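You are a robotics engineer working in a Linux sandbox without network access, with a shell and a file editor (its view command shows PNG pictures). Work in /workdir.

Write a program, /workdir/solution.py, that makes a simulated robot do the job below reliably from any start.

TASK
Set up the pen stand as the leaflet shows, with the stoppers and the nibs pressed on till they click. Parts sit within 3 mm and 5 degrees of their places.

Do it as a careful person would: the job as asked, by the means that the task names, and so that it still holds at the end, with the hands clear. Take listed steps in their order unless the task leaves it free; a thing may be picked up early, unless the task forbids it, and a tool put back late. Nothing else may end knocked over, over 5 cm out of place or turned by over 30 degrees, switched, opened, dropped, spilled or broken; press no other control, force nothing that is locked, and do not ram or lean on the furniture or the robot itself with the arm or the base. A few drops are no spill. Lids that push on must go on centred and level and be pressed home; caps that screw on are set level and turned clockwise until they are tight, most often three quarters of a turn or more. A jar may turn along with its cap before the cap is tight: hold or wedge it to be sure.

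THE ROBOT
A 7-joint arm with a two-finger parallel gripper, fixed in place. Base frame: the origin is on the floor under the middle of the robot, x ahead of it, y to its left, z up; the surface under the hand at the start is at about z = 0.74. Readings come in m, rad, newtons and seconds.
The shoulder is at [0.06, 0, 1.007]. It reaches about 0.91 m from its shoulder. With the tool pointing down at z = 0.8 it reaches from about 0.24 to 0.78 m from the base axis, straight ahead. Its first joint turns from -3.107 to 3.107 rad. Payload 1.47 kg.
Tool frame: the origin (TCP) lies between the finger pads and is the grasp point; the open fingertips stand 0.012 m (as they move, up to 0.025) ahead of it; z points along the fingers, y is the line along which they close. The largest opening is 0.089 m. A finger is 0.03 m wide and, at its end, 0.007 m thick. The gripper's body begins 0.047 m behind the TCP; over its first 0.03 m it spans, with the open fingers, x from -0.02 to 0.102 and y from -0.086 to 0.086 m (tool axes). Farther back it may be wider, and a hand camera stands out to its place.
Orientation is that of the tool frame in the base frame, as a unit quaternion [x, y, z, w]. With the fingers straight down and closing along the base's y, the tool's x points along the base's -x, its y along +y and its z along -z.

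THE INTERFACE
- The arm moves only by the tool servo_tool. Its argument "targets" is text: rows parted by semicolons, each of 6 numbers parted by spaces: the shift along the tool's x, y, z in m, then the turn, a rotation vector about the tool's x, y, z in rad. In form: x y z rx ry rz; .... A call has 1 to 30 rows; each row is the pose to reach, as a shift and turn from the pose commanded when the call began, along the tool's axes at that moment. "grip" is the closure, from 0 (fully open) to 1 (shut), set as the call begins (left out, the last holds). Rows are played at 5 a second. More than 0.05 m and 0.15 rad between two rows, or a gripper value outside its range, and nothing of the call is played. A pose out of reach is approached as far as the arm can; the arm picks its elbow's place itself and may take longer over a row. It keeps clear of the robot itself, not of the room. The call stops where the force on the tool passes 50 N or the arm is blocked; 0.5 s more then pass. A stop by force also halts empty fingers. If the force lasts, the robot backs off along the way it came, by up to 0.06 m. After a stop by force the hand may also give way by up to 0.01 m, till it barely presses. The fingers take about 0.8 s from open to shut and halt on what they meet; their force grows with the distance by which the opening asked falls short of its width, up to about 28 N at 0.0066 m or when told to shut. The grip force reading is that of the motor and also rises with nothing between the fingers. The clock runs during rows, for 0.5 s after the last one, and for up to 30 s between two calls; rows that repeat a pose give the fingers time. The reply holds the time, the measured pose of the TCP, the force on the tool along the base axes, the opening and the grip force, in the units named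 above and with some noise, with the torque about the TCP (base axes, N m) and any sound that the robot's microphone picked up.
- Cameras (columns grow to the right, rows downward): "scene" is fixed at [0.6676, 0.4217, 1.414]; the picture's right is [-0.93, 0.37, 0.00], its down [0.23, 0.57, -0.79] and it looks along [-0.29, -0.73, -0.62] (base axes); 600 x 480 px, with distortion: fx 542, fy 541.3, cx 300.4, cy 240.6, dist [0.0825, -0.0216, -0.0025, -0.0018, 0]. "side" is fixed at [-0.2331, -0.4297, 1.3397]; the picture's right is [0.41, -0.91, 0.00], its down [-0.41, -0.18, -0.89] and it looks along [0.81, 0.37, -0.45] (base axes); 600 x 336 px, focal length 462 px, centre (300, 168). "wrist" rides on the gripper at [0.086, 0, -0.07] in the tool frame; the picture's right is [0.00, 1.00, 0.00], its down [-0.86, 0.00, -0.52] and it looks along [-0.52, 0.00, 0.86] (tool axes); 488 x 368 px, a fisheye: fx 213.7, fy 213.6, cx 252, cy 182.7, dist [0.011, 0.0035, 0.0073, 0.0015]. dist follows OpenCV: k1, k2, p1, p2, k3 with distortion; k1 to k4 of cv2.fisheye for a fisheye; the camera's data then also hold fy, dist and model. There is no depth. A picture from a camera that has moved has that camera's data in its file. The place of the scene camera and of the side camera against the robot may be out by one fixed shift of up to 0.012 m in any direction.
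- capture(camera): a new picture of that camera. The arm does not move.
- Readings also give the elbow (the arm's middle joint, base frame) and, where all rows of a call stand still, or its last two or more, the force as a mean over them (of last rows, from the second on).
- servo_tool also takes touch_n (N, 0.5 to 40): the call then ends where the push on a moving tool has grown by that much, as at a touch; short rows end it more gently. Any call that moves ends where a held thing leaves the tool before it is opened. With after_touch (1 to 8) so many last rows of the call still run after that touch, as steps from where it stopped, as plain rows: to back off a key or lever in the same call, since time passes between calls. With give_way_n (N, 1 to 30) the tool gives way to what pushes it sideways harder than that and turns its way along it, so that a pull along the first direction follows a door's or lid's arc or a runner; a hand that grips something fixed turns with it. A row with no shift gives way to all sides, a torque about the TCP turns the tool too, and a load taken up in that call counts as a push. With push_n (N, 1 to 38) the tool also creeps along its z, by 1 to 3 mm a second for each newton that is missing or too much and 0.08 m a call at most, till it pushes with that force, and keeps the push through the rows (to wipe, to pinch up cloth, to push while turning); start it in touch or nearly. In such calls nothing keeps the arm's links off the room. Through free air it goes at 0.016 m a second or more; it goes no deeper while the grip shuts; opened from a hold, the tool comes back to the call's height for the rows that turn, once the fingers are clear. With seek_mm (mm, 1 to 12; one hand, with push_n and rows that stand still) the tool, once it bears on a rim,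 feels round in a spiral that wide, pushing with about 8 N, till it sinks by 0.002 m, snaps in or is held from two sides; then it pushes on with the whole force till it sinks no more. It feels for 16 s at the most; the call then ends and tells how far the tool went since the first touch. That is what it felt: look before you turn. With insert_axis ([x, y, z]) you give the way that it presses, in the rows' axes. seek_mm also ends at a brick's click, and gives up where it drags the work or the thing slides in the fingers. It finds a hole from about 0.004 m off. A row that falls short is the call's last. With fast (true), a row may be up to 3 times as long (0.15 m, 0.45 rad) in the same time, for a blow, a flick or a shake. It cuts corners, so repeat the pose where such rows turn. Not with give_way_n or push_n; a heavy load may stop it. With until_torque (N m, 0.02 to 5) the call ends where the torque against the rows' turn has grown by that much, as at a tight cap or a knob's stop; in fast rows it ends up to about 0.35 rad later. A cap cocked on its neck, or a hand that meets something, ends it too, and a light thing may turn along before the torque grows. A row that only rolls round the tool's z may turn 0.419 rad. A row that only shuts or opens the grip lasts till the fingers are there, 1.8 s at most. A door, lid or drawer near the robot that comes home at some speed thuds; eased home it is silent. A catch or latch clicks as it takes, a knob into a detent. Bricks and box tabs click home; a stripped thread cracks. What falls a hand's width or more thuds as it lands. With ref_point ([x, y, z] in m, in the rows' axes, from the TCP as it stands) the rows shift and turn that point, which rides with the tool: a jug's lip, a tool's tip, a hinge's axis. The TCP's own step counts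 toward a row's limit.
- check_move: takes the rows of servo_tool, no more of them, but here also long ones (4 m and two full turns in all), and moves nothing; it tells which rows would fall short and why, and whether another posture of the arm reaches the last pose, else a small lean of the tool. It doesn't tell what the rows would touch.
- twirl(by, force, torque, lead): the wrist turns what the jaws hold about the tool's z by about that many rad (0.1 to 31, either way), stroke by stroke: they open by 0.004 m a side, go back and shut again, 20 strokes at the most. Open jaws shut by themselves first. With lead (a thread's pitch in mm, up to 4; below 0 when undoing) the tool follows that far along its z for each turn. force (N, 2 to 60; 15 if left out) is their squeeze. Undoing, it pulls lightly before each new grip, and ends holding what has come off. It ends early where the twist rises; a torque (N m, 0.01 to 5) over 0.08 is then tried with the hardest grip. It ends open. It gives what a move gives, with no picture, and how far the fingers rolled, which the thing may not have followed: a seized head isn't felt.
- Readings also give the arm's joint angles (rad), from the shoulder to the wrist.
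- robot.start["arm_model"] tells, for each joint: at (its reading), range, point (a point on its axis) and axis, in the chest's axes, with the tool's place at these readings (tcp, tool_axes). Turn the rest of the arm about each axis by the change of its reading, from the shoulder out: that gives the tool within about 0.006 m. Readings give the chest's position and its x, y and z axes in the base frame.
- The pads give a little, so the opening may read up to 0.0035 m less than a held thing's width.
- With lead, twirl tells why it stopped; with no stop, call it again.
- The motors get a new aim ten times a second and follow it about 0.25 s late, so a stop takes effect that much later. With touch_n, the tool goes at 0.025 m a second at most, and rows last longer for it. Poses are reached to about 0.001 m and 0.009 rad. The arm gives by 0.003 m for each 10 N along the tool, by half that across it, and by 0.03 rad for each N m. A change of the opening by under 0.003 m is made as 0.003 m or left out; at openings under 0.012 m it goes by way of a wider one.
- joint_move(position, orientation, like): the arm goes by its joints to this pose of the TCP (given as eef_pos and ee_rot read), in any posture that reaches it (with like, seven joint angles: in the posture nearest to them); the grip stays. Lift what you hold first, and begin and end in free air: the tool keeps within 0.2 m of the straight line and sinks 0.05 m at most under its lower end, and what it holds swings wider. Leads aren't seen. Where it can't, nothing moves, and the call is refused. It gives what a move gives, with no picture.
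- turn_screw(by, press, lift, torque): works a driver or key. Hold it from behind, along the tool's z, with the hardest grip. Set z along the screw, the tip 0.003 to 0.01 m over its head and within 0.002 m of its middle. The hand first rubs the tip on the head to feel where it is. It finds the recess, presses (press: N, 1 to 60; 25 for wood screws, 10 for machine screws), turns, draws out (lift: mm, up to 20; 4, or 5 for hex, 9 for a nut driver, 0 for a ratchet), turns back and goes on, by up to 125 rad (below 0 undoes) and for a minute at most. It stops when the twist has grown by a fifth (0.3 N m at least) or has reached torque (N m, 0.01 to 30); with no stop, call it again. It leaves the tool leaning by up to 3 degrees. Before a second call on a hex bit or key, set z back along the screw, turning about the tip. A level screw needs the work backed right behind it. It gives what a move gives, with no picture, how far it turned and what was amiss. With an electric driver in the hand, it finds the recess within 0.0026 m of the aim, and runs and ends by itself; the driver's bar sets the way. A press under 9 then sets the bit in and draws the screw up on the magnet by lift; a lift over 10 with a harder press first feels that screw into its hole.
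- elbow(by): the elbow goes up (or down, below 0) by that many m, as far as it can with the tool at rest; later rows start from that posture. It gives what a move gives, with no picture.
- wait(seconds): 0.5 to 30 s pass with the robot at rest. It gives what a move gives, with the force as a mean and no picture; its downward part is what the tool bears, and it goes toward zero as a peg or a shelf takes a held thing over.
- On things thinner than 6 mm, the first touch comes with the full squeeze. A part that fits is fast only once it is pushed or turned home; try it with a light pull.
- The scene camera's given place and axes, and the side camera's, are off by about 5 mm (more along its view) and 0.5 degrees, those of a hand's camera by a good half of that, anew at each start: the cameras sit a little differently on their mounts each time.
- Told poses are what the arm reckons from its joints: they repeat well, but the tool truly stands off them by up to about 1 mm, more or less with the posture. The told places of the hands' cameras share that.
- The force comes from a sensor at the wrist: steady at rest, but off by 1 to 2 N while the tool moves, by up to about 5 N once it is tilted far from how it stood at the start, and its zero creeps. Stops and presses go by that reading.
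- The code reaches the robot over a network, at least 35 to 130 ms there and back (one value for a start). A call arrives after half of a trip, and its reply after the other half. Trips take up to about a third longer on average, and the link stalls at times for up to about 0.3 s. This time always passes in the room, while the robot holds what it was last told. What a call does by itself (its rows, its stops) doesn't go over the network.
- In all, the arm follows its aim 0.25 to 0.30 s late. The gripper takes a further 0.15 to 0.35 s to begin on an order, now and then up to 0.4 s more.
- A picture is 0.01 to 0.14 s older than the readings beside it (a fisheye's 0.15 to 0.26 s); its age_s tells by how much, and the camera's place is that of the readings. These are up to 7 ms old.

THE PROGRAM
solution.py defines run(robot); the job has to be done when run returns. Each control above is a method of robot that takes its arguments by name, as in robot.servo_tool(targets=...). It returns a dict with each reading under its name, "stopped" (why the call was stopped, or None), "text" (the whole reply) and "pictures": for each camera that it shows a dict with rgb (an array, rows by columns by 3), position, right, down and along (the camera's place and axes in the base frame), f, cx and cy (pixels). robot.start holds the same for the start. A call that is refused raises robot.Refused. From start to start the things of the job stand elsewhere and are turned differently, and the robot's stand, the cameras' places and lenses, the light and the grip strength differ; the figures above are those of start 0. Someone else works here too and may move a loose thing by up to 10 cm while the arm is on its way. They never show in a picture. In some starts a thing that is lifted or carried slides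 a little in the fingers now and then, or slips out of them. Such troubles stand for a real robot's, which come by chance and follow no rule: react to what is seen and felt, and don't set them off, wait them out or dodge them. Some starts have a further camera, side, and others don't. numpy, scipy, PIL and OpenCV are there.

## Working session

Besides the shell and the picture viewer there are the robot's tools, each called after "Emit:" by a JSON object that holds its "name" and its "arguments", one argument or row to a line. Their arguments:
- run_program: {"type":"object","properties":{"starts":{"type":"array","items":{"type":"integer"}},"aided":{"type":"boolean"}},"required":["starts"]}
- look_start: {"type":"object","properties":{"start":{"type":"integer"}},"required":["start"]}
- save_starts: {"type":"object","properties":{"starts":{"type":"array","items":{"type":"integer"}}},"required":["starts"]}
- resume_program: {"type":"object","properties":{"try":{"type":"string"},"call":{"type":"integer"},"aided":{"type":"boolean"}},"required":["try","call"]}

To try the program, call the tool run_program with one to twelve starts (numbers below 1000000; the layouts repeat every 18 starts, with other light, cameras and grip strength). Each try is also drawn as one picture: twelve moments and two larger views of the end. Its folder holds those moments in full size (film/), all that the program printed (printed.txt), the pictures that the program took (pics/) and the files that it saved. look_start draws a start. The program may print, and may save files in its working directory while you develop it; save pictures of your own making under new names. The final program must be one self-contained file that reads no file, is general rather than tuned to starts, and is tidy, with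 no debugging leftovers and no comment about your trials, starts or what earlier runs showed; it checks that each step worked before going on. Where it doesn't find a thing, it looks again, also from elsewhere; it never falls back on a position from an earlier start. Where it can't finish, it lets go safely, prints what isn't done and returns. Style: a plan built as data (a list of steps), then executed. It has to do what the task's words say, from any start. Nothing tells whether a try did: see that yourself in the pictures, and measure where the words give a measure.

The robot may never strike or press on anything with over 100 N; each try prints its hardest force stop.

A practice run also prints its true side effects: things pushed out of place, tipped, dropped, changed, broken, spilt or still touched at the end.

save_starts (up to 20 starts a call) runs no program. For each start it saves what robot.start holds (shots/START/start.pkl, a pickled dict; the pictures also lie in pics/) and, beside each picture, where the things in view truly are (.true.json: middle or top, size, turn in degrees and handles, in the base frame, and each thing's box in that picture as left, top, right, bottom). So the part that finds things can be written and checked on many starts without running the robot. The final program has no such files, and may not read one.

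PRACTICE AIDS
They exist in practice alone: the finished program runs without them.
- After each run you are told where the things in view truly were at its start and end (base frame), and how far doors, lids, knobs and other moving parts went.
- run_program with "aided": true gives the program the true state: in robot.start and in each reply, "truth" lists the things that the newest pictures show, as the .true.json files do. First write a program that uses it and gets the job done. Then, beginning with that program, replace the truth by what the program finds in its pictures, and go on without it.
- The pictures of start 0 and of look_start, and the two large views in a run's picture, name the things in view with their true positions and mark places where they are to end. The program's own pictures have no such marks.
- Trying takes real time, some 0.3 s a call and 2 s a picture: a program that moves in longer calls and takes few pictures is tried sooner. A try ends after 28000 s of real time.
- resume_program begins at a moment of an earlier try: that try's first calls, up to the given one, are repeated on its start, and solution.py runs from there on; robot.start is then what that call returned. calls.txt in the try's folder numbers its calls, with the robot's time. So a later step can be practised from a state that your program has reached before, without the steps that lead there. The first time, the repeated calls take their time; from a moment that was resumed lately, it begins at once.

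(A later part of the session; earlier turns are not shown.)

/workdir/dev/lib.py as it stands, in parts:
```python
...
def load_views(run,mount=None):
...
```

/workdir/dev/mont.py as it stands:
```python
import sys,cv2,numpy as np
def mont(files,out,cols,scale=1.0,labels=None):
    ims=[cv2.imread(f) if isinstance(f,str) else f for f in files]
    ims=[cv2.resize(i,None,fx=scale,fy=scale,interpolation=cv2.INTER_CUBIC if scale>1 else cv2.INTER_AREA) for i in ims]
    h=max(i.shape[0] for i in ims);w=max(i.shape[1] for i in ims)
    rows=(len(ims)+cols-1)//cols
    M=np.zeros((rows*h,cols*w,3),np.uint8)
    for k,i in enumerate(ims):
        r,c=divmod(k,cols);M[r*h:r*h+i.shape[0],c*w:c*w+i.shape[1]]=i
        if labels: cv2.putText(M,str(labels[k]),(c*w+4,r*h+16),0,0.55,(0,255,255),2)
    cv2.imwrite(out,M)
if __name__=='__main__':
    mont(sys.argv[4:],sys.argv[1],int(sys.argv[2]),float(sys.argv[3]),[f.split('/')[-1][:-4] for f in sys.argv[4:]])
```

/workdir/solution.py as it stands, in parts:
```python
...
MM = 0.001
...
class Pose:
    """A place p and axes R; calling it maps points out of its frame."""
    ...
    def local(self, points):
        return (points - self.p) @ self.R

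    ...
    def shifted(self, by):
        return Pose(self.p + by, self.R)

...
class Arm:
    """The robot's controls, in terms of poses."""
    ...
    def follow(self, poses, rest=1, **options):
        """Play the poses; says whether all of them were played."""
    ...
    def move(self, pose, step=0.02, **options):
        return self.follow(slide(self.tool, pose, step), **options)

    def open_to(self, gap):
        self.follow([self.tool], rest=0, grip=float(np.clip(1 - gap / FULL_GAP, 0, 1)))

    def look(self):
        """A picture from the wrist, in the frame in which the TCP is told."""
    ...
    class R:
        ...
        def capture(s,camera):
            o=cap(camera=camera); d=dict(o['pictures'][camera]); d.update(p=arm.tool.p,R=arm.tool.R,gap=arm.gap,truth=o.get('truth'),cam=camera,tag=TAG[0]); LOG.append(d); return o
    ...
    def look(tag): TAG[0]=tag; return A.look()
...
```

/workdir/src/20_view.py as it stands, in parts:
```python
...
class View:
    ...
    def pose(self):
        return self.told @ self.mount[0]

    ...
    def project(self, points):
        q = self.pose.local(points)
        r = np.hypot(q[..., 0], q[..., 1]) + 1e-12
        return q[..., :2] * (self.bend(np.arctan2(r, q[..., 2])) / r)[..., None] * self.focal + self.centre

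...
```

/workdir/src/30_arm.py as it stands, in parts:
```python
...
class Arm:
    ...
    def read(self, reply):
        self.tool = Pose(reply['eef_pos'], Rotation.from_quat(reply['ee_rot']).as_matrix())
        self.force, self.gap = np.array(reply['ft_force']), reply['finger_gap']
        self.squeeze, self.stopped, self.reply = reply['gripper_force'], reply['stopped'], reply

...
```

```bash
cd /workdir; cat src/20_view.py src/30_arm.py
```

```text
# -------------------------------------------------------------------- pictures

class View:
    """One picture of the wrist camera. `mount` is a list that holds the camera's correction."""

    def __init__(self, picture, told, mount, tool, gap):
        self.rgb = picture['rgb'].astype(np.float32)
        self.focal = np.array([picture['f'], picture.get('fy', picture['f'])])
        self.centre = np.array([picture['cx'], picture['cy']])
        self.dist = np.array(picture['dist'], float)
        self.told, self.mount = told, mount
        self.hand = Thing('hand', tool, fingers(gap, grow=2) + PALM)
        self.size = np.array(self.rgb.shape[1::-1])

    @property
    def pose(self):
        return self.told @ self.mount[0]

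    def bend(self, theta):
        return theta * np.polyval([*self.dist[::-1], 1], theta ** 2)

    def project(self, points):
        q = self.pose.local(points)
        r = np.hypot(q[..., 0], q[..., 1]) + 1e-12
        return q[..., :2] * (self.bend(np.arctan2(r, q[..., 2])) / r)[..., None] * self.focal + self.centre

    def rays(self, pixels):
        q = (pixels - self.centre) / self.focal
        r = norm(q) + 1e-12
        table = np.linspace(0, 1.6, 400)
        theta = np.interp(r, self.bend(table), table)
        return np.concatenate([q * (np.sin(theta) / r)[..., None], np.cos(theta)[..., None]], -1) @ self.pose.R.T

    def inside(self, pixels, margin=5):
        return (((pixels > margin) & (pixels < self.size - margin)).all(-1)
                & (norm(pixels - self.centre) < 0.485 * self.size[0] - margin))

    def sample(self, image, pixels):
        q = pixels.astype(np.float32)
        return cv2.remap(image, q[..., 0], q[..., 1], cv2.INTER_CUBIC, borderMode=cv2.BORDER_REPLICATE)

    def visible_edges(self, thing, others):
        """The thing's edge points that nothing hides, with their directions."""
        eye = self.pose.p
        points, tangents = thing.outline(eye)
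        keep = self.inside(self.project(points)) & (norm(np.cross(unit(points - eye), tangents)) > 0.2)
        points, tangents = points[keep], tangents[keep]
        depth, _ = cast([thing, self.hand, *others], eye, unit(points - eye), shrink=0.25 * MM)
        keep = depth > norm(points - eye) - 0.8 * MM
        return points[keep], tangents[keep]

    def find_edges(self, points, tangents, reach):
        """For each point: the picture's normal, the offset of the real edge along it and its strength."""
        pixels = self.project(points)
        along = unit(self.project(points + tangents * 0.2 * MM) - pixels)
        normal = np.stack([-along[:, 1], along[:, 0]], 1)
        steps = np.arange(-reach - 1, reach + 1.01, 0.5)
        line = pixels[:, None] + steps[:, None] * normal[:, None]
        colours = sum(self.sample(self.rgb, line + s * along[:, None]) for s in (-1, 0, 1)) / 3
        slope = norm(colours[:, 2:] - colours[:, :-2]) / np.sqrt(colours[:, 1:-1].mean(-1).clip(0) + 15)
        peak = (slope[:, 1:-1] >= slope[:, 2:]) & (slope[:, 1:-1] > slope[:, :-2])
        merit = peak * np.sqrt(slope[:, 1:-1]) * np.exp(-(steps[2:-2] / reach) ** 2)
        rows, k = np.arange(len(points)), merit.argmax(1) + 1
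        a, b, c = slope[rows, k - 1], slope[rows, k], slope[rows, k + 1]
        offset = steps[k + 1] + 0.25 * np.clip((c - a) / (2 * b - a - c + 1e-9), -1, 1)
        return normal, offset, np.where(merit.max(1) > 0, b, 0)


def fit(views, things, sigmas, others=(), reaches=(4, 3, 2, 1.5, 1.5), mount_sigma=None):
    """Move the things (and, with mount_sigma, the camera) till their edges meet those of the pictures.

    sigmas holds for each thing how far it may be off: six figures (shift, turn)
    and the axes that they refer to. Returns each thing's share of edges found.
    """
    n = 6 * len(things) + 6
    prior, moved = np.zeros((n, n)), np.zeros(n)
    for k, (sigma, axes) in enumerate([*sigmas, (mount_sigma or [1e-7] * 6, np.eye(3))]):
        frame = np.kron(np.eye(2), axes)
        prior[6 * k:6 * k + 6, 6 * k:6 * k + 6] = frame @ np.diag(np.array(sigma, float) ** -2) @ frame.T
    for reach in reaches:
        rows, offsets, weights, owners = [np.zeros((0, n))], [np.zeros(0)], [np.zeros(0)], [np.zeros(0)]
        for view in views:
            camera = view.pose
            for k, thing in enumerate(things):
                points, tangents = view.visible_edges(thing, [t for t in (*things, *others) if t is not thing])
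                if len(points) < 4:
                    continue
                normal, offset, strength = view.find_edges(points, tangents, reach)
                pixels = view.project(points)
                g = np.stack([np.sum((view.project(points + 1e-5 * e) - pixels) * normal, 1) for e in np.eye(3)], 1) / 1e-5
                row = np.zeros((len(points), n))
                row[:, 6 * k:6 * k + 6] = np.hstack([g, np.cross(points - thing.pose.p, g)])
                row[:, -6:] = -np.hstack([g @ camera.R, np.cross(points - camera.p, g) @ camera.R])
                rows.append(row)
                offsets.append(offset)
                weights.append(np.clip(strength / 1.5, 0, 1) ** 2)
                owners.append(np.full(len(points), k))
        rows, offsets, weights, owners = np.vstack(rows), *map(np.concatenate, (offsets, weights, owners))
        step = np.zeros(n)
        for scale in (1.0, 0.6, 0.4, 0.3, 0.3):
            w = weights / (1 + ((offsets - rows @ step) / (scale * reach)) ** 2) ** 2
            step = np.linalg.solve(rows.T @ (rows * w[:, None]) + prior, rows.T @ (w * offsets) - prior @ moved)
        moved += step
        for k, thing in enumerate(things):
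            thing.pose = Pose(thing.pose.p + step[6 * k:6 * k + 3], turn(step[6 * k + 3:6 * k + 6]) @ thing.pose.R)
        if mount_sigma:
            views[0].mount[0] = views[0].mount[0] @ Pose(step[-6:-3], turn(step[-3:]))
    found = (np.abs(offsets - rows @ step) < 0.7) & (weights > 0.15)
    return [found[owners == k].sum() / max(np.sum(owners == k), 12) for k in range(len(things))]


# ------------------------------------------------------------------- the arm

SHOULDER = np.array([0.06, 0, 1.007])
UPPER_ARM, FOREARM, FOREARM_DROOP = 0.2977, 0.3512, 12.75 * DEG
WRIST_BACK, WRIST_ASIDE = 0.2468, 0.076
ROLL_LIMIT = 2.85
CAMERA = Pose((0.086, 0, -0.0695), np.stack([Y, turn(-31.1 * DEG * Y) @ -X, turn(-31.1 * DEG * Y) @ Z], 1))


def posture(p, z):
    """The arm with its elbow up, for TCP places p and tool directions z (any number).

    Returns the elbow, the wrist centre, the direction from that towards the
    tool's axis, and whether the arm can stand like this.
    """
    flange = p - WRIST_BACK * z
    wrist = flange - WRIST_ASIDE * unit((flange - SHOULDER) * (1, 1, 0))
    for _ in range(5):
        line = wrist - SHOULDER
        span, out = norm(line), unit(line * (1, 1, 0))
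        lift = np.arcsin(line[..., 2] / span) + np.arccos(
            np.clip((span ** 2 + UPPER_ARM ** 2 - FOREARM ** 2) / (2 * span * UPPER_ARM), -1, 1))
        elbow = SHOULDER + UPPER_ARM * (np.cos(lift)[..., None] * out + np.sin(lift)[..., None] * Z)
        slope = np.arcsin(unit(wrist - elbow)[..., 2]) - FOREARM_DROOP
        forearm = np.cos(slope)[..., None] * out + np.sin(slope)[..., None] * Z
        aside = unit(forearm - z * np.sum(forearm * z, -1, keepdims=True))
        wrist = flange - WRIST_ASIDE * aside
    bend = angle(forearm, z)
    able = ((norm(wrist - SHOULDER) < UPPER_ARM + FOREARM - 0.009) & (norm((wrist - SHOULDER)[..., :2]) > 0.17)
            & (bend > 0.25) & (bend < 2.35))
    return elbow, wrist, aside, able


def roll_of(p, R):
    """The last joint's angle for tool poses, and whether the arm reaches them."""
    _, _, aside, able = posture(p, R[..., 2])
    roll = np.arctan2(-np.sum(aside * R[..., 1], -1), np.sum(aside * R[..., 0], -1))
    return roll, able & (np.abs(roll) < ROLL_LIMIT)


def tool_axes(p, z, roll):
    aside = posture(p, z)[2]
    x = np.cos(roll)[..., None] * aside + np.sin(roll)[..., None] * np.cross(z, aside)
    return np.stack([x, np.cross(z, x), z], -1)


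def sweep(a, b, step=0.036, swing=0.11):
    """Tool poses from a to b on a straight line; the last joint never passes its stop."""
    rolls = [roll_of(e.p, e.R)[0] for e in (a, b)]
    count = int(max(norm(b.p - a.p) / step, (abs(rolls[1] - rolls[0]) + angle(a.axis, b.axis)) / swing)) + 1
    while True:
        t = np.linspace(0, 1, count + 1)
        p, z = a.p + t[:, None] * (b.p - a.p), unit(a.axis + t[:, None] * (b.axis - a.axis))
        R = tool_axes(p, z, rolls[0] + t * (rolls[1] - rolls[0]))
        if norm(turn_of(R[:-1].transpose(0, 2, 1) @ R[1:])).max() < 1.15 * swing or count > 150:
            return [Pose(*e) for e in zip(p[1:], R[1:])]
        count += 1 + count // 4


def slide(a, b, step):
    """Tool poses from a to a nearby b."""
    by = turn_of(b.R @ a.R.T)
    count = int(max(norm(b.p - a.p) / step, norm(by) / 0.1)) + 1
    return [Pose(a.p + t * (b.p - a.p), turn(t * by) @ a.R) for t in np.linspace(0, 1, count + 1)[1:]]


class Arm:
    """The robot's controls, in terms of poses."""

    def __init__(self, robot):
        self.robot = robot
        self.read(robot.start)
        self.mount = [Pose()]
        self.sightings = []

    def read(self, reply):
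        self.tool = Pose(reply['eef_pos'], Rotation.from_quat(reply['ee_rot']).as_matrix())
        self.force, self.gap = np.array(reply['ft_force']), reply['finger_gap']
        self.squeeze, self.stopped, self.reply = reply['gripper_force'], reply['stopped'], reply

    def follow(self, poses, rest=1, **options):
        """Play the poses; says whether all of them were played."""
        poses = poses + poses[-1:] * rest
        for k in range(0, len(poses), 30):
            start = self.tool if k == 0 else poses[k - 1]
            rows = [np.r_[start.local(pose.p), turn_of(start.R.T @ pose.R)] for pose in poses[k:k + 30]]
            self.read(self.robot.servo_tool(targets='; '.join(' '.join(f'{v:.5f}' for v in row) for row in rows), **options))
            if self.stopped:
                return False
        return True

    def move(self, pose, step=0.02, **options):
        return self.follow(slide(self.tool, pose, step), **options)

    def open_to(self, gap):
        self.follow([self.tool], rest=0, grip=float(np.clip(1 - gap / FULL_GAP, 0, 1)))

    def look(self):
        """A picture from the wrist, in the frame in which the TCP is told."""
        picture = self.robot.capture(camera='wrist')['pictures']['wrist']
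        axes = Rotation.from_matrix(np.stack([picture[k] for k in ('right', 'down', 'along')], 1)).as_matrix()
        self.sightings.append((self.tool.R, picture['position'] - self.tool(CAMERA.p)))
        rows = np.vstack([np.hstack([R, np.eye(3)]) for R, _ in self.sightings])
        apart = np.linalg.solve(rows.T @ rows + np.diag([0.5, 0.5, 0.5, 0.05, 0.05, 0.05]),
                                rows.T @ np.concatenate([d for _, d in self.sightings]))
        return View(picture, Pose(picture['position'] - apart[3:], axes), self.mount, self.tool, self.gap)
```

```bash
cd /workdir; cat dev/lib.py dev/dbg.py dev/e3.py
```

```text
import glob,sys,pickle,os
sys.path.insert(0,'/workdir/dev')
for f in sorted(glob.glob('/workdir/src/*.py')): exec(compile(open(f).read(),f,'exec'))
from mont import mont
np.set_printoptions(precision=4,suppress=True,linewidth=170)
def truth_things(tr):
    out=[]
    for t in tr:
        n=t['name']; k={'slate stand base':'base','brown desk board':'board','nib block':'block','china inkwell':'inkwell','brass stopper':'stopper','black pen holder':'black holder','red pen holder':'red holder','gilt nib':'nib','leaflet':'leaflet'}.get(n)
        if not k: continue
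        R=turn(Z*t['yaw']*DEG); p=np.array(t['centre'])-Z*t['size'][2]/2
        if k=='leaflet': p=p-R[:,1]*0.0965
        th=Thing(k,Pose(p,R)); th.truth=t; out.append(th)
    return out
def load_views(run,mount=None):
    L=pickle.load(open(f'/workdir/runs/{run}/log.pkl','rb')); L=[c for c in L if c.get('cam')=='wrist']
    mount=mount or [Pose()]
    A=np.vstack([np.hstack([c['R'],np.eye(3)]) for c in L]); b=np.concatenate([c['position']-c['p'] for c in L])
    x=np.linalg.solve(A.T@A+np.diag([0,0,0,1,1,1])*0.04+1e-9*np.eye(6),A.T@b)
    V=[]
    for c in L:
        R=Rotation.from_matrix(np.stack([c['right'],c['down'],c['along']],1)).as_matrix()
        v=View(c,Pose(c['position']-x[3:],R),mount,Pose(c['p'],c['R']),c['gap']); v.tag=c['tag']; v.truth=c['truth']; v.c=c; V.append(v)
    return V,x
def overlay(v,things,scale=2,box=None,others=()):
    im=cv2.resize(v.rgb[...,::-1].astype(np.uint8),None,fx=scale,fy=scale,interpolation=cv2.INTER_CUBIC)
    for t in things:
        P,T=v.visible_edges(t,[o for o in [*things,*others] if o is not t])
        for q in v.project(P): cv2.circle(im,tuple(np.round(((q+.5)*scale-.5)*8).astype(int)),6,(0,255,0) if t.kind not in('board',) else (255,0,255),-1,cv2.LINE_AA,3)
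    if box is not None:
        c=(v.project(box[0])*scale).astype(int); h=box[1]*scale
        im=cv2.copyMakeBorder(im,h,h,h,h,0)[max(c[1],0):c[1]+2*h,max(c[0],0):c[0]+2*h]
    return im
import pickle as _pk
LOG=[]
def _wrap(arm):
    cap=arm.robot.capture
    class R:
        def __getattr__(s,k): return getattr(arm._r,k)
        def capture(s,camera):
            o=cap(camera=camera); d=dict(o['pictures'][camera]); d.update(p=arm.tool.p,R=arm.tool.R,gap=arm.gap,truth=o.get('truth'),cam=camera,tag=TAG[0]); LOG.append(d); return o
    arm._r=arm.robot; arm.robot=R()
TAG=['']
def show(A,tag,ref=None):
    o=A.reply; snd=[l for l in o['text'].split('\n') if 'sound' in l or 'heard' in l or 'seek' in l or 'touch' in l]
    print('%s t=%.0f'%(tag,o['time']),np.round((A.tool.p-(ref.p if ref else 0))*1000,1),np.round(turn_of(A.tool.R@ref.R.T)/DEG,2) if ref else '','F',o['ft_force'],'gap',o['finger_gap'],o['gripper_force'],(o['stopped'] or '')[:60],snd or '')
def truth_things(tr):
    out=[]
    for t in tr:
        n=t['name']; k={'slate stand base':'base','brown desk board':'board','nib block':'block','china inkwell':'inkwell','brass stopper':'stopper','black pen holder':'black holder','red pen holder':'red holder','gilt nib':'nib','leaflet':'leaflet'}.get(n)
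        if not k: continue
        R=turn(Z*t['yaw']*DEG); p=np.array(t['centre'])-Z*t['size'][2]/2
        if k=='leaflet': p=p-R[:,1]*0.0925
        th=Thing(k,Pose(p,R)); th.truth=t; out.append(th)
    return out
def tshow(kind):
    for t in truth_things(LOG[-1]['truth']):
        if kind in t.kind: print('   truth',t.kind,t.truth['centre'],t.truth['yaw'],t.truth['tilt'],t.truth['foot_top_z'])
def run(robot):
    try: run2(robot)
    finally: _pk.dump(LOG,open('log.pkl','wb'))
def run2(robot):
    A=Arm(robot); _wrap(A)
    def down(p,roll,z=-Z): return Pose(p,tool_axes(np.array(p,float),z,np.array(roll)))
    def go(pose,h=0.97):
        a=Pose([*A.tool.p[:2],max(h,A.tool.p[2])],A.tool.R); b=Pose([*pose.p[:2],max(h,pose.p[2])],pose.R)
        A.follow(sweep(A.tool,a)+sweep(a,b)+sweep(b,pose))
    def settle(pose,n=2):
        for k in range(n): A.move(pose)
    def look(tag): TAG[0]=tag; return A.look()
    print(roll_of(A.tool.p,A.tool.R),A.reply['joint angles'])
    go(down([0.47,0.15,1.04],-2.7)); look('first'); T=truth_things(LOG[-1]['truth'])
    for t in T: t.pose.p[2]={'board':.74,'leaflet':.74,'nib':.78}.get(t.kind,.756 if 'holder' in t.kind else .75)
    get=lambda k:[t for t in T if t.kind==k]; base=get('base')[0]; V=[]
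    for roll in (-2.7,-1.2,0.4,2.0):
        go(down([base.pose.p[0]-0.03,base.pose.p[1],0.935],roll),0.935); V.append(look('cal')); print(roll,A.reply['joint angles'])
    big=[t for t in T if t.kind in('base','board','block')]; FLAT=([.01,.01,1e-5,1e-4,1e-4,.1],np.eye(3))
    print(fit(V,big,[FLAT]*3,[t for t in T if t not in big],reaches=(8,5,3,2,1.5,1.5),mount_sigma=[.004]*3+[.008]*3),A.mount[0].p,base.pose.p)
    ref=A.tool
    for d in ([.3,0,0],[.3,0,0],[.3,0,0],[-.3,0,0],[-.3,0,0],[-.3,0,0],[0,.3,0],[0,.3,0],[0,-.3,0],[0,-.3,0],[0,0,-.3],[0,0,-.3],[0,0,-5],[0,0,-5],[0,0,5]):
        A.move(A.tool.shifted(np.array(d)*MM)); show(A,'step %s'%d,ref)
    def R_of(yaw): return turn(Z*yaw)@np.diag([-1.,1,-1])
    byaw=heading(base.pose.R[:,0])
    def near(yaw,c):
        return min((wrap(yaw+k*np.pi) for k in (0,1)),key=lambda y:abs(roll_of(c,R_of(y))[0])>2.7 or abs(wrap(y))/10)
    def job(part,pyaw,tipz,gap,open_,seat,syaw,mode):
        tip=tip_of(gap); P=Pose(part.pose.p+Z*(tipz+tip),R_of(near(pyaw,part.pose.p)))
        A.open_to(open_); go(P.shifted(Z*0.04)); v=look('pre '+part.kind); old=part.pose
        q=fit([v,*V],[part],[([.003,.003,1e-4,1e-3,1e-3,1e-3],np.eye(3))],[t for t in T if t is not part]); print(part.kind,'fit',q,(part.pose.p-old.p)*1000)
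        P=Pose(part.pose.p+Z*(tipz+tip),P.R); A.move(P.shifted(Z*0.02)); A.move(P,0.01); show(A,'at',P); A.open_to(0); show(A,'shut',P)
        G=A.tool.inverse()@part.pose; G.p[1]=0
        A.move(P.shifted(Z*0.04),0.01); S=Pose(seat+Z*(tipz+tip),R_of(near(syaw,seat))); go(S.shifted(Z*0.04),1.02 if 'holder' in part.kind else 0.97)
        return G,S
    def held(part,G,tag):
        v=look(tag); part.pose=A.tool@G; old=part.pose
        q=fit([v],[part],[([.002,.0003,.001,.005,.02,.01],A.tool.R)],[t for t in T if t is not part]); print('  held',q,(part.pose.p-old.p)@A.tool.R*1000,turn_of(part.pose.R@old.R.T)@A.tool.R/DEG)
        old=base.pose; b2=Thing('base',old); q=fit([v],[b2],[FLAT],[t for t in T if t is not base]); print('  base',q,(b2.pose.p-old.p)*1000); return v
    def finish(part,open_):
        part.pose=A.tool@G; A.open_to(open_); show(A,'open'); A.move(A.tool.shifted(Z*0.05),0.01); look('done '+part.kind); tshow(part.kind)
    for part,w in zip(get('inkwell'),WELLS):
        seat=base.pose([w[0]*MM,w[1]*MM,0.01]); G,S=job(part,-0.5,0.019,.042,.062,seat,byaw,0)
        A.move(S.shifted(Z*0.02)); settle(S.shifted(Z*0.02),1); held(part,G,'hover inkwell'); show(A,'hover',S)
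        A.move(S.shifted(-Z*0.008),0.004,touch_n=5); show(A,'touch',S); look('seated'); finish(part,.054)
    for part,ink in zip(get('stopper'),get('inkwell')):
        G,S=job(part,-0.5,0.0145,.015,.04,ink.pose.p+Z*0.026,byaw,0)
        A.move(S.shifted(Z*0.012)); settle(S.shifted(Z*0.012),1); held(part,G,'hover stopper'); show(A,'hover',S)
        A.move(S.shifted(-Z*0.002),0.003,touch_n=3); show(A,'touch',S)
        for k in range(14):
            A.move(A.tool.shifted(-Z*0.001)); show(A,'  press',S)
            if A.force[2]>28: break
        print(A.reply['text']) if part is get('stopper')[0] else None
        look('seated'); finish(part,.034)
    kyaw=heading(get('block')[0].pose.R[:,0])
    pens=[get('black holder')[0],get('red holder')[0]]
    for part,w in zip(pens,SOCKETS):
        G,S=job(part,kyaw+np.pi/2,0.103,.012,.03,base.pose([w[0]*MM,w[1]*MM,0.024]),byaw,0)
        settle(S.shifted(Z*0.04),1); held(part,G,'hover pen'); show(A,'hover',S)
        A.move(S.shifted(-Z*0.02),0.004,touch_n=4); show(A,'touch',S); look('seated'); finish(part,.026)
    for part,pen in zip(get('nib'),pens):
        G,S=job(part,kyaw+np.pi/2,0.007,.008,.026,pen.pose([0,0,0.1206]),byaw+np.pi/2,0)
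        A.move(S.shifted(Z*0.014)); settle(S.shifted(Z*0.014),1); v=held(part,G,'hover nib'); show(A,'hover',S)
        old=pen.pose; q=fit([v],[pen],[([.0005,.0005,1e-4,.03,.03,1e-3],np.eye(3))],[t for t in T if t is not pen]); d=pen.pose([0,0,.125])-part.pose.p; print('  pen',q,(pen.pose([0,0,.125])-old([0,0,.125]))*1000,d*1000)
        S=Pose(A.tool.p+d*(1,1,0)-Z*0.014,S.R); settle(S.shifted(Z*0.012),2); show(A,'hover',S); look('hover2 nib')
        A.move(S.shifted(-Z*0.002),0.003,touch_n=3); show(A,'touch',S)
        for k in range(14):
            A.move(A.tool.shifted(-Z*0.001)); show(A,'  press',S)
            if A.force[2]>25: break
        look('seated'); finish(part,.022)
    go(down([0.45,0.2,1.02],-2.7),1.02); look('end'); tshow('')
```

```bash
cd /workdir; cat dev/mont.py; cat > dev/v7.py <<'E'
exec(open('/workdir/dev/lib.py').read())
V,x=load_views('007_start3')
for i,v in enumerate(V): print(i,v.tag,end=' | ')
ims=[]
for i,v in enumerate(V):
    if i>=len(V)-11 and i<len(V)-1:
        c=v.project(v.hand.pose([0,0,0.012])).astype(int)
        im=v.rgb[...,::-1].astype(np.uint8)[c[1]-70:c[1]+50,c[0]-50:c[0]+50]
        im=cv2.resize(im,None,fx=3.6,fy=3.6,interpolation=cv2.INTER_CUBIC); cv2.putText(im,v.tag,(5,20),0,0.6,(0,255,255),2); ims.append(im)
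cv2.imwrite('/tmp/a.png',np.vstack([np.hstack(ims[:5]),np.hstack(ims[5:10])]))
E
python3 dev/v7.py
```

```text
import sys,cv2,numpy as np
def mont(files,out,cols,scale=1.0,labels=None):
    ims=[cv2.imread(f) if isinstance(f,str) else f for f in files]
    ims=[cv2.resize(i,None,fx=scale,fy=scale,interpolation=cv2.INTER_CUBIC if scale>1 else cv2.INTER_AREA) for i in ims]
    h=max(i.shape[0] for i in ims);w=max(i.shape[1] for i in ims)
    rows=(len(ims)+cols-1)//cols
    M=np.zeros((rows*h,cols*w,3),np.uint8)
    for k,i in enumerate(ims):
        r,c=divmod(k,cols);M[r*h:r*h+i.shape[0],c*w:c*w+i.shape[1]]=i
        if labels: cv2.putText(M,str(labels[k]),(c*w+4,r*h+16),0,0.55,(0,255,255),2)
    cv2.imwrite(out,M)
if __name__=='__main__':
    mont(sys.argv[4:],sys.argv[1],int(sys.argv[2]),float(sys.argv[3]),[f.split('/')[-1][:-4] for f in sys.argv[4:]])
0 first | 1 cal | 2 cal | 3 cal | 4 cal | 5 pre inkwell | 6 hover inkwell | 7 seated | 8 done inkwell | 9 pre inkwell | 10 hover inkwell | 11 seated | 12 done inkwell | 13 pre stopper | 14 hover stopper | 15 seated | 16 done stopper | 17 pre stopper | 18 hover stopper | 19 seated | 20 done stopper | 21 pre black holder | 22 hover pen | 23 seated | 24 done black holder | 25 pre red holder | 26 hover pen | 27 seated | 28 done red holder | 29 pre nib | 30 hover nib | 31 hover2 nib | 32 seated | 33 done nib | 34 pre nib | 35 hover nib | 36 hover2 nib | 37 seated | 38 done nib | 39 end | 
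```

View /tmp/a.png

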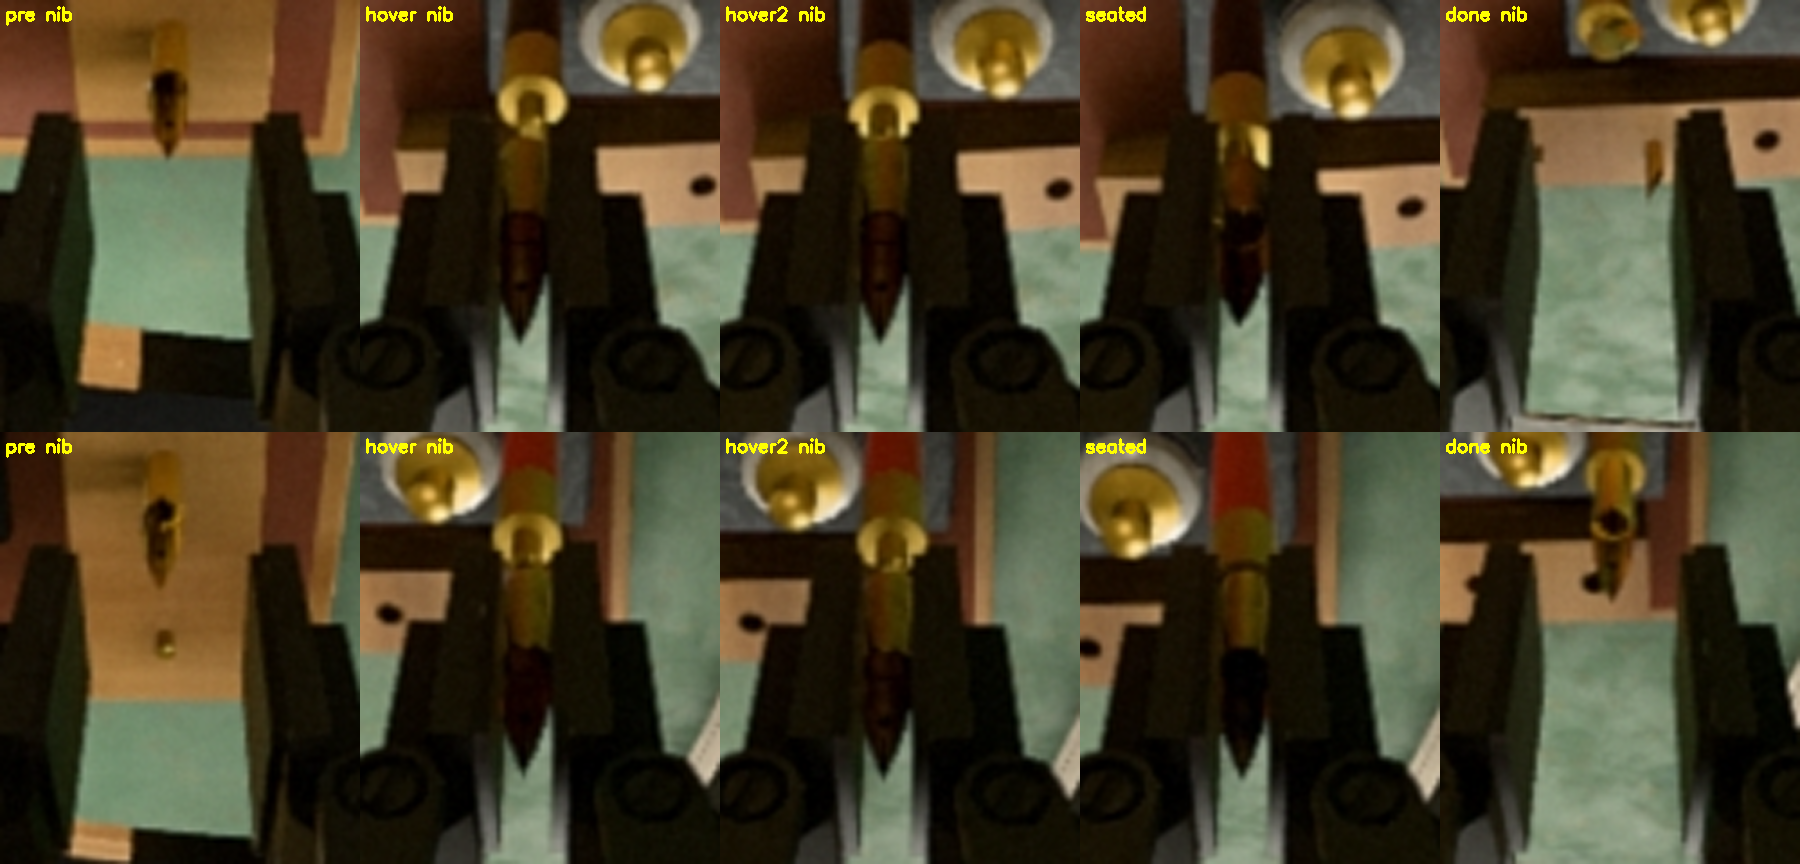

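```bash
cd /workdir; grep -n -i "touch_n\|capture" runs/007_start3/calls.txt | cut -c1-110 | sed -n 14,60p; head -3 runs/007_start3/calls.txt | cut -c1-200
```

```text
63:63 104.1 s capture
72:72 119.5 s capture
88:88 135.4 s capture
91:91 139.7 s capture
94:94 147.4 s capture
103:103 163.3 s capture
119:119 179.3 s capture
122:122 183.6 s capture
125:125 187.3 s capture
132:132 196.7 s capture
134:134 199.9 s capture
137:137 203.2 s capture
140:140 207.1 s capture
147:147 216.5 s capture
149:149 219.7 s capture
152:152 223.0 s capture
155:155 226.9 s capture
163:163 239.5 s capture
166:166 241.8 s capture
182:182 257.3 s capture
185:185 261.2 s capture
188:188 267.6 s capture
196:196 280.2 s capture
199:199 282.6 s capture
215:215 298.7 s capture
218:218 302.9 s capture
220:220 307.1 s capture
1 2.6 s servo_tool
2 2.7 s capture
3 4.7 s servo_tool
```

```bash
cd /workdir; cat > dev/e4.py <<'E'
def run2(robot):
    A=Arm(robot) if 0 else None
def run(robot):
    st=robot.start
    print(st.keys())
    robot.start=robot.wait(seconds=0.5)
    A=Arm(robot); H=A.tool
    print(H.p,H.R.round(2))
    top=H.shifted(-Z*0.0020)
    for dx,dy in [(0,0),(1,0),(-1,0),(2,0),(-2,0),(0,1),(0,-1),(1,1),(-1,-1),(1,-1),(-1,1),(0,2),(0,-2),(0,0)]:
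        P=top.shifted(H.R@np.array([dx,dy,0])*MM)
        A.move(P); A.move(P)
        a=H.local(A.tool.p)*1000
        ok=A.move(A.tool.shifted(-Z*0.006),0.002,touch_n=1.5)
        print((dx,dy),a.round(1),(H.local(A.tool.p)*1000).round(1),'IN' if ok else 'touch',A.force)
        A.move(Pose([*A.tool.p[:2],top.p[2]],H.R))
    P=top.shifted(H.R@np.array([2,1,0])*MM)
    A.move(P); A.move(A.tool.shifted(-Z*0.006),0.002,touch_n=1.5); print((H.local(A.tool.p)*1000).round(1))
    A.follow([A.tool],rest=3,push_n=16,seek_mm=4); print(A.reply['text']); print((H.local(A.tool.p)*1000).round(1))
    A.follow([A.tool],rest=6,push_n=16); print(A.reply['text']); print((H.local(A.tool.p)*1000).round(1))
    A.open_to(0.022); A.move(A.tool.shifted(Z*0.04)); A.look()
E
cat src/*.py dev/e4.py > solution.py
```

```text
(no output)
```

Emit:
{"name": "resume_program", "arguments": {
  "try": "007_start3",
  "call": 166,
  "aided": true
}}

```text
start 3: the program ran to its end; ended at 331 s after 64 calls; force stops 0; side effects: none; picture: runs/008_start3/film.png
truly, at the start (base frame, m): slate stand base middle [0.535, 0.233, 0.779], turned 7.0 degrees; china inkwell middle [0.382, 0.254, 0.766], turned -73.0 degrees; black pen holder middle [0.55, 0.141, 0.82], turned 100.0 degrees; china inkwell middle [0.483, 0.408, 0.766], turned -45.0 degrees; red pen holder middle [0.599, 0.15, 0.82], turned 100.0 degrees; brass stopper middle [0.395, 0.186, 0.764], turned -90.0 degrees; gilt nib middle [0.452, 0.124, 0.799], turned -80.0 degrees; brass stopper middle [0.426, 0.328, 0.764], turned -28.0 degrees; gilt nib middle [0.501, 0.133, 0.799], turned -80.0 degrees; brown desk board middle [0.496, 0.279, 0.745], turned -80.0 degrees; nib block middle [0.525, 0.137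, 0.768], turned -80.0 degrees
truly, at the end (base frame, m): slate stand base middle [0.535, 0.233, 0.779], turned 7.0 degrees; china inkwell middle [0.508, 0.214, 0.776], turned 141.0 degrees; black pen holder middle [0.468, 0.255, 0.838], turned 102.0 degrees; china inkwell middle [0.568, 0.221, 0.776], turned 172.0 degrees; red pen holder middle [0.594, 0.271, 0.838], turned 97.0 degrees; brass stopper middle [0.508, 0.214, 0.801], turned 125.0 degrees; gilt nib middle [0.474, 0.293, 0.769], turned 14.0 degrees; brass stopper middle [0.568, 0.221, 0.801], turned -172.0 degrees; gilt nib middle [0.501, 0.133, 0.799], turned -80.0 degrees; brown desk board middle [0.497, 0.279, 0.745], turned -80.0 degrees; nib block middle [0.526, 0.137, 0.768], turned -80.0 degrees; leaflet middle [0.819, 0.191, 0.873], turned -94.0 degrees
dict_keys(['stopped', 'text', 'time', 'eef_pos', 'ee_rot', 'ft_force', 'wrist_torque', 'finger_gap', 'gripper_force', 'joint angles', 'elbow', 'chest position', 'chest axes', 'taken', 'truth', 'pictures', 'arm_model'])
[0.4676 0.2549 0.9391] [[-0.13  0.99  0.01]
 [ 0.99  0.13  0.  ]
 [ 0.    0.01 -1.  ]]
(0, 0) [ 0.4 -0.1  1.9] [0.4 0.2 4.4] touch [ 0.7 -0.4  0.4]
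(1, 0) [ 0.5 -0.1  2.8] [0.5 0.  4.6] touch [ 0.6 -0.3  0.3]
(-1, 0) [-1.  -0.1  2.1] [-0.9  0.2  7.7] IN [ 0.6 -0.1 -0.1]
(2, 0) [ 1.9 -0.2  2.6] [2.5 0.2 4.4] touch [ 0.5 -0.1  0.1]
(-2, 0) [-1.4  0.4  2.5] [-1.7 -0.1  8.6] IN [ 0.6  0.  -0.1]
(0, 1) [0.1 1.1 1.9] [0.1 1.4 4.5] touch [ 0.3 -0.3  0.5]
(0, -1) [ 0.4 -1.1  2.2] [-0.2 -0.8  7.7] IN [ 0.5 -0.4 -0.3]
(1, 1) [0.9 1.2 1.6] [1.1 1.2 4.5] touch [ 0.3 -0.1  0.4]
(-1, -1) [-1.8 -1.2  2.4] [-1.6 -0.9  8.6] IN [ 0.4 -0.2 -0.1]
(1, -1) [ 0.4 -0.8  1.4] [ 0.5 -0.4  4.6] touch [0.5 0.  0.3]
(-1, 1) [-0.6  0.9  2.5] [-0.8  1.1  4.6] touch [ 0.5 -0.2  0.6]
(0, 2) [-0.6  2.2  1.1] [-0.4  2.6  4.4] touch [ 0.6 -0.1  0.4]
(0, -2) [-0.8 -2.   1.7] [-0.5 -2.1  7.7] IN [0.4 0.  0.1]
(0, 0) [-0.5  0.4  2.3] [-0.3  0.6  8.3] IN [ 0.4 -0.1  0.3]
[2.  1.  4.3]
time: 325.3
eef_pos: [0.471, 0.2572, 0.9345]
ee_rot: [0.664, 0.748, 0.006, 0.001]
ft_force: [0.6, 0.3, 7.3]
mean force: [0.42, -0.2, 7.8]
wrist_torque: [-0.06, 0.09, 0.0]
finger_gap: 0.0081
gripper_force: 27.8
joint angles: [0.904, 0.08, -0.354, 2.051, 0.033, 1.004, -1.155]
elbow: [0.1191, 0.0461, 1.2951]
joints allow a turn about the tool's z of: [4.189, -1.92]
the tool went since the first touch: [0.0012, -0.0009, 0.0]
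chest position: [-0.0, -0.0002, 1.0071]
chest axes: [[1.0, 0.0, 0.0001], [0.0, 1.0, 0.0001], [-0.0001, -0.0001, 1.0]]
[1.8 3.6 4.6]
time: 327.3
eef_pos: [0.472, 0.2586, 0.9342]
ee_rot: [0.661, 0.751, 0.012, 0.002]
ft_force: [0.9, 0.1, 15.6]
mean force: [0.47, -0.15, 14.63]
wrist_torque: [-0.01, 0.15, 0.01]
finger_gap: 0.0081
gripper_force: 27.8
joint angles: [0.902, 0.077, -0.351, 2.059, 0.035, 0.986, -1.164]
elbow: [0.1182, 0.0449, 1.295]
joints allow a turn about the tool's z of: [4.189, -1.92]
chest position: [-0.0001, -0.0002, 1.0071]
chest axes: [[1.0, 0.0, 0.0002], [0.0, 1.0, 0.0001], [-0.0002, -0.0001, 1.0]]
[3.1 4.8 4.9]
```

```bash
cd /workdir; cat > dev/e4.py <<'E'
def run(robot):
    robot.start=robot.wait(seconds=0.5)
    A=Arm(robot); H=A.tool
    top=H.shifted(-Z*0.002)
    def sh(tag):
        o=A.reply; print(tag,(H.local(A.tool.p)*1000).round(1),A.force,o['finger_gap'],[l for l in o['text'].split('\n') if 'heard' in l or 'went' in l],(o['stopped'] or '')[:30],'t',o['time'])
    for dx,dy in [(1.5,0),(-1.5,0),(3,0),(-3,0),(0,1.5),(0,-1.5),(0,3),(0,-3),(0,0)]:
        P=top.shifted(H.R@np.array([dx,dy,0])*MM)
        A.move(P)
        ok=A.move(A.tool.shifted(-Z*0.012),0.003,touch_n=2); sh((dx,dy))
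        if dx or dy: A.move(Pose([*A.tool.p[:2],top.p[2]],H.R))
    for f in (12,16,20,23,26,30,34):
        A.follow([A.tool],rest=5,push_n=f); sh(f)
    A.open_to(0.03); sh('open'); A.move(A.tool.shifted(Z*0.04)); o=robot.capture(camera='wrist'); print([t for t in o['truth'] if 'stopper' in t['name']])
E
cat src/*.py dev/e4.py > solution.py
```

```text
(no output)
```

Emit:
{"name": "resume_program", "arguments": {
  "try": "007_start3",
  "call": 72,
  "aided": true
}}

```text
start 3: the program ran to its end; ended at 166 s after 37 calls; force stops 0; side effects: none; picture: runs/009_start3/film.png
truly, at the start (base frame, m): slate stand base middle [0.535, 0.233, 0.779], turned 7.0 degrees; china inkwell middle [0.382, 0.254, 0.766], turned -73.0 degrees; black pen holder middle [0.55, 0.141, 0.82], turned 100.0 degrees; china inkwell middle [0.483, 0.408, 0.766], turned -45.0 degrees; red pen holder middle [0.599, 0.15, 0.82], turned 100.0 degrees; brass stopper middle [0.395, 0.186, 0.764], turned -90.0 degrees; gilt nib middle [0.452, 0.124, 0.799], turned -80.0 degrees; brass stopper middle [0.426, 0.328, 0.764], turned -28.0 degrees; gilt nib middle [0.501, 0.133, 0.799], turned -80.0 degrees; brown desk board middle [0.496, 0.279, 0.745], turned -80.0 degrees; nib block middle [0.525, 0.137, 0.768], turned -80.0 degrees
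truly, at the end (base frame, m): slate stand base middle [0.535, 0.233, 0.779], turned 7.0 degrees; china inkwell middle [0.507, 0.213, 0.776], turned 142.0 degrees; black pen holder middle [0.551, 0.141, 0.82], turned 100.0 degrees; china inkwell middle [0.566, 0.221, 0.776], turned 172.0 degrees; red pen holder middle [0.6, 0.15, 0.82], turned 100.0 degrees; brass stopper middle [0.507, 0.213, 0.8], turned 124.0 degrees; gilt nib middle [0.452, 0.125, 0.799], turned -80.0 degrees; brass stopper middle [0.427, 0.328, 0.764], turned -28.0 degrees; gilt nib middle [0.501, 0.133, 0.799], turned -80.0 degrees; nib block middle [0.526, 0.137, 0.768], turned -80.0 degrees; brown desk board middle [0.497, 0.279, 0.745], turned -80.0 degrees; leaflet middle [0.819, 0.191, 0.873], turned -94.0 degrees
(1.5, 0) [ 1.2 -0.5  4.6] [ 0.3 -0.2  0.4] 0.0149 [] stopped in row 3: the force on t 122.8
(-1.5, 0) [-1.5 -0.3 10.2] [ 0.7 -0.2  0.5] 0.0149 [] stopped in row 6: the force on t 126.6
(3, 0) [ 3.6 -0.1  4.3] [0.4 0.1 0.4] 0.0149 [] stopped in row 3: the force on t 129.8
(-3, 0) [-3.1 -0.1  4.7] [ 0.5  0.  -0.1] 0.0149 [] stopped in row 3: the force on t 133.1
(0, 1.5) [0.6 2.3 4.3] [ 0.1 -0.4  0.5] 0.0149 [] stopped in row 3: the force on t 136.3
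(0, -1.5) [ 0.7 -1.4  4.5] [0.2 0.  0.3] 0.0149 [] stopped in row 3: the force on t 139.5
(0, 3) [0.3 2.9 4.3] [ 0.2 -0.2  0.7] 0.0149 [] stopped in row 3: the force on t 142.8
(0, -3) [ 0.4 -3.   4.6] [0.6 0.1 0.2] 0.0149 [] stopped in row 3: the force on t 146.1
(0, 0) [0.2 0.2 4.8] [ 0.5 -0.1 -0.2] 0.0149 [] stopped in row 3: the force on t 149.3
12 [ 0.7 -0.6 10.6] [-3.6 -0.5 11.2] 0.0149 []  t 151.1
16 [ 1.5 -0.7 11.9] [-5.  -0.5 16.4] 0.0149 []  t 152.9
20 [ 1.7 -1.  14.3] [-5.6 -2.1 20.5] 0.0149 []  t 154.7
23 [ 1.6 -1.  14.9] [-7.  -2.4 22.8] 0.0149 ['heard: snap']  t 156.6
26 [ 1.8 -0.9 15.1] [-7.6 -2.3 24.5] 0.0149 []  t 158.3
30 [ 2.1 -1.  15.2] [-9.5 -3.9 28.8] 0.0149 []  t 160.2
34 [ 2.2 -0.9 15.4] [-10.4  -3.7  32.1] 0.0149 []  t 161.9
open [ 1.7 -0.6 15. ] [ 0.3  0.2 -0.1] 0.0305 []  t 164.7
[{'name': 'brass stopper', 'centre': [0.507, 0.213, 0.8], 'size': [0.029, 0.029, 0.028], 'yaw': 124.0, 'tilt': 0, 'foot_top_z': [0.786, 0.814]}, {'name': 'brass stopper', 'centre': [0.427, 0.328, 0.764], 'size': [0.029, 0.029, 0.028], 'yaw': -28.0, 'tilt': 0, 'foot_top_z': [0.75, 0.778]}]
```

```bash
cd /workdir; cat > dev/e4.py <<'E'
def run(robot):
    robot.start=robot.wait(seconds=0.5)
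    A=Arm(robot); H=A.tool
    def sh(tag):
        o=A.reply; print(tag,(H.local(A.tool.p)*1000).round(1),A.force,o['finger_gap'],[l for l in o['text'].split('\n') if 'heard' in l or 'went' in l],(o['stopped'] or '')[:30],'t',o['time'])
    print(H.R.round(2))
    ok=A.move(A.tool.shifted(-Z*0.014),0.003,touch_n=2); sh('on')
    C=A.tool
    A.open_to(0.022); A.move(C.shifted(Z*0.036)); A.look()
    # which y is the cut side: probe the top with the shut fingertips at several y offsets
    A.open_to(0.0); sh('shut')
    for dy in (0,9,-9,8,-8,6,-6):
        A.move(C.shifted(Z*0.036+C.R[:,0]*(16-7+abs(dy))*np.sign(dy)*MM)); A.move(A.tool.shifted(-Z*0.03),0.004,touch_n=1.5); sh(('probe',dy,round((A.tool.p[2]-C.p[2])*1000+7,1))); A.move(Pose([*A.tool.p[:2],C.p[2]+0.036],C.R))
    A.move(C.shifted(Z*0.036)); A.move(A.tool.shifted(-Z*0.01),0.003,touch_n=2); sh('top')
    for f in (8,10,11,12,13,14,16,20):
        A.follow([A.tool],rest=5,push_n=f); sh(f)
    A.move(A.tool.shifted(Z*0.02)); A.open_to(0.03); o=robot.capture(camera='wrist'); print([t for t in o['truth'] if 'nib' in t['name'] or 'red' in t['name']])
E
cat src/*.py dev/e4.py > solution.py
```

```text
(no output)
```

Emit:
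{"name": "resume_program", "arguments": {
  "try": "007_start3",
  "call": 199,
  "aided": true
}}

```text
start 3: the program ran to its end; ended at 338 s after 40 calls; force stops 0; side effects: none; picture: runs/010_start3/film.png
truly, at the start (base frame, m): slate stand base middle [0.535, 0.233, 0.779], turned 7.0 degrees; china inkwell middle [0.382, 0.254, 0.766], turned -73.0 degrees; black pen holder middle [0.55, 0.141, 0.82], turned 100.0 degrees; china inkwell middle [0.483, 0.408, 0.766], turned -45.0 degrees; red pen holder middle [0.599, 0.15, 0.82], turned 100.0 degrees; brass stopper middle [0.395, 0.186, 0.764], turned -90.0 degrees; gilt nib middle [0.452, 0.124, 0.799], turned -80.0 degrees; brass stopper middle [0.426, 0.328, 0.764], turned -28.0 degrees; gilt nib middle [0.501, 0.133, 0.799], turned -80.0 degrees; brown desk board middle [0.496, 0.279, 0.745], turned -80.0 degrees; nib block middle [0.525, 0.137, 0.768], turned -80.0 degrees
truly, at the end (base frame, m): slate stand base middle [0.535, 0.233, 0.779], turned 7.0 degrees; china inkwell middle [0.508, 0.214, 0.776], turned 141.0 degrees; black pen holder middle [0.468, 0.255, 0.838], turned 97.0 degrees; china inkwell middle [0.568, 0.221, 0.776], turned 172.0 degrees; red pen holder middle [0.594, 0.271, 0.838], turned 101.0 degrees; brass stopper middle [0.508, 0.214, 0.801], turned 125.0 degrees; gilt nib middle [0.469, 0.267, 0.916], turned -14.0 degrees; brass stopper middle [0.568, 0.221, 0.801], turned -172.0 degrees; gilt nib middle [0.594, 0.271, 0.914], turned 44.0 degrees; brown desk board middle [0.497, 0.279, 0.745], turned -80.0 degrees; nib block middle [0.526, 0.137, 0.768], turned -80.0 degrees; leaflet middle [0.819, 0.191, 0.873], turned -94.0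 degrees
[[-0.13  0.99 -0.  ]
 [ 0.99  0.13  0.  ]
 [ 0.   -0.   -1.  ]]
on [ 0.3  0.4 11.2] [ 0.6 -0.5  0.7] 0.0081 [] stopped in row 6: the force on t 285.5
shut [ -0.3  -0.2 -24.5] [ 0.9 -0.2 -0.1] 0.0 []  t 289.2
('probe', 0, np.float64(37.7)) [  0.8   1.1 -19.5] [ 0.7 -0.2  0.6] 0.0 [] stopped in row 3: the force on t 291.5
('probe', 9, np.float64(18.2)) [18.6  0.2  0. ] [ 1.  -0.1  0.9] 0.0 [] stopped in row 8: the force on t 295.9
('probe', -9, np.float64(17.8)) [-17.3   1.2   0.4] [ 0.7 -0.2 -0.1] 0.0 [] stopped in row 9: the force on t 300.7
('probe', 8, np.float64(18.0)) [17.6  1.1  0.2] [ 0.5 -0.1  0.8] 0.0 [] stopped in row 9: the force on t 305.5
('probe', -8, np.float64(38.0)) [-16.    0.6 -19.8] [ 0.6 -0.2  0.9] 0.0 [] stopped in row 3: the force on t 309.2
('probe', 6, np.float64(18.3)) [15.5  1.5 -0.1] [ 0.4 -0.1  1.1] 0.0 [] stopped in row 9: the force on t 313.7
('probe', -6, np.float64(38.0)) [-14.2   0.8 -19.8] [ 0.5 -0.2  0.5] 0.0 [] stopped in row 3: the force on t 317.4
top [  1.    0.9 -19.8] [ 0.7 -0.4  0.6] 0.0 [] stopped in row 5: the force on t 321.0
8 [  1.2   2.  -18.6] [ 0.8 -0.6  8.3] 0.0 []  t 322.8
10 [  1.4   3.2 -18.5] [ 0.7 -0.7 10.9] 0.0 []  t 324.6
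11 [  1.5   3.1 -18.4] [ 0.8 -0.7 10.7] 0.0 []  t 326.4
12 [  1.5   2.9 -18.4] [ 0.8 -0.2 11.5] 0.0 []  t 328.2
13 [  1.5   3.4 -18.3] [ 1.1 -0.2 12.8] 0.0 []  t 330.0
14 [  1.6   3.6 -18. ] [ 1.2 -0.7 14.1] 0.0 []  t 331.8
16 [  1.9   4.4 -18.2] [ 1.2 -0.3 16. ] 0.0 []  t 333.6
20 [  2.    5.4 -18. ] [ 1.6 -0.5 19.1] 0.0 []  t 335.4
[{'name': 'red pen holder', 'centre': [0.594, 0.271, 0.838], 'size': [0.012, 0.012, 0.129], 'yaw': 101.0, 'tilt': 0, 'foot_top_z': [0.774, 0.903]}, {'name': 'gilt nib', 'centre': [0.469, 0.267, 0.916], 'size': [0.008, 0.008, 0.038], 'yaw': -14.0, 'tilt': 38, 'foot_top_z': [0.898, 0.934]}, {'name': 'gilt nib', 'centre': [0.594, 0.271, 0.914], 'size': [0.008, 0.008, 0.038], 'yaw': 44.0, 'tilt': 0, 'foot_top_z': [0.895, 0.933]}, {'name': 'nib block', 'centre': [0.526, 0.137, 0.768], 'size': [0.044, 0.196, 0.037], 'yaw': -80.0, 'tilt': 0, 'foot_top_z': [0.75, 0.787]}]
```

```bash
cd /workdir; cat > dev/e4.py <<'E'
def run(robot):
    robot.start=robot.wait(seconds=0.5)
    A=Arm(robot); H=A.tool
    def sh(tag):
        o=A.reply; print(tag,(H.local(A.tool.p)*1000).round(1),A.force,o['finger_gap'],[l for l in o['text'].split('\n') if 'heard' in l or 'went' in l],(o['stopped'] or '')[:30],'t',o['time'])
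    ok=A.move(A.tool.shifted(-Z*0.014),0.003,touch_n=2); sh('on')
    C=A.tool
    A.open_to(0.022); A.move(C.shifted(Z*0.036))
    A.open_to(0.0); sh('shut')
    A.move(C.shifted(Z*0.036)); A.move(A.tool.shifted(-Z*0.01),0.003,touch_n=2); sh('top'); T=A.tool
    for f in (8,10,12,13,14,15,16,18,20,24):
        A.follow([Pose([*T.p[:2],A.tool.p[2]],T.R)],rest=5,push_n=f); sh(f)
    A.move(A.tool.shifted(Z*0.02)); A.open_to(0.03); o=robot.capture(camera='wrist'); print([t for t in o['truth'] if 'nib' in t['name'] or 'red' in t['name']])
E
cat src/*.py dev/e4.py > solution.py
```

```text
(no output)
```

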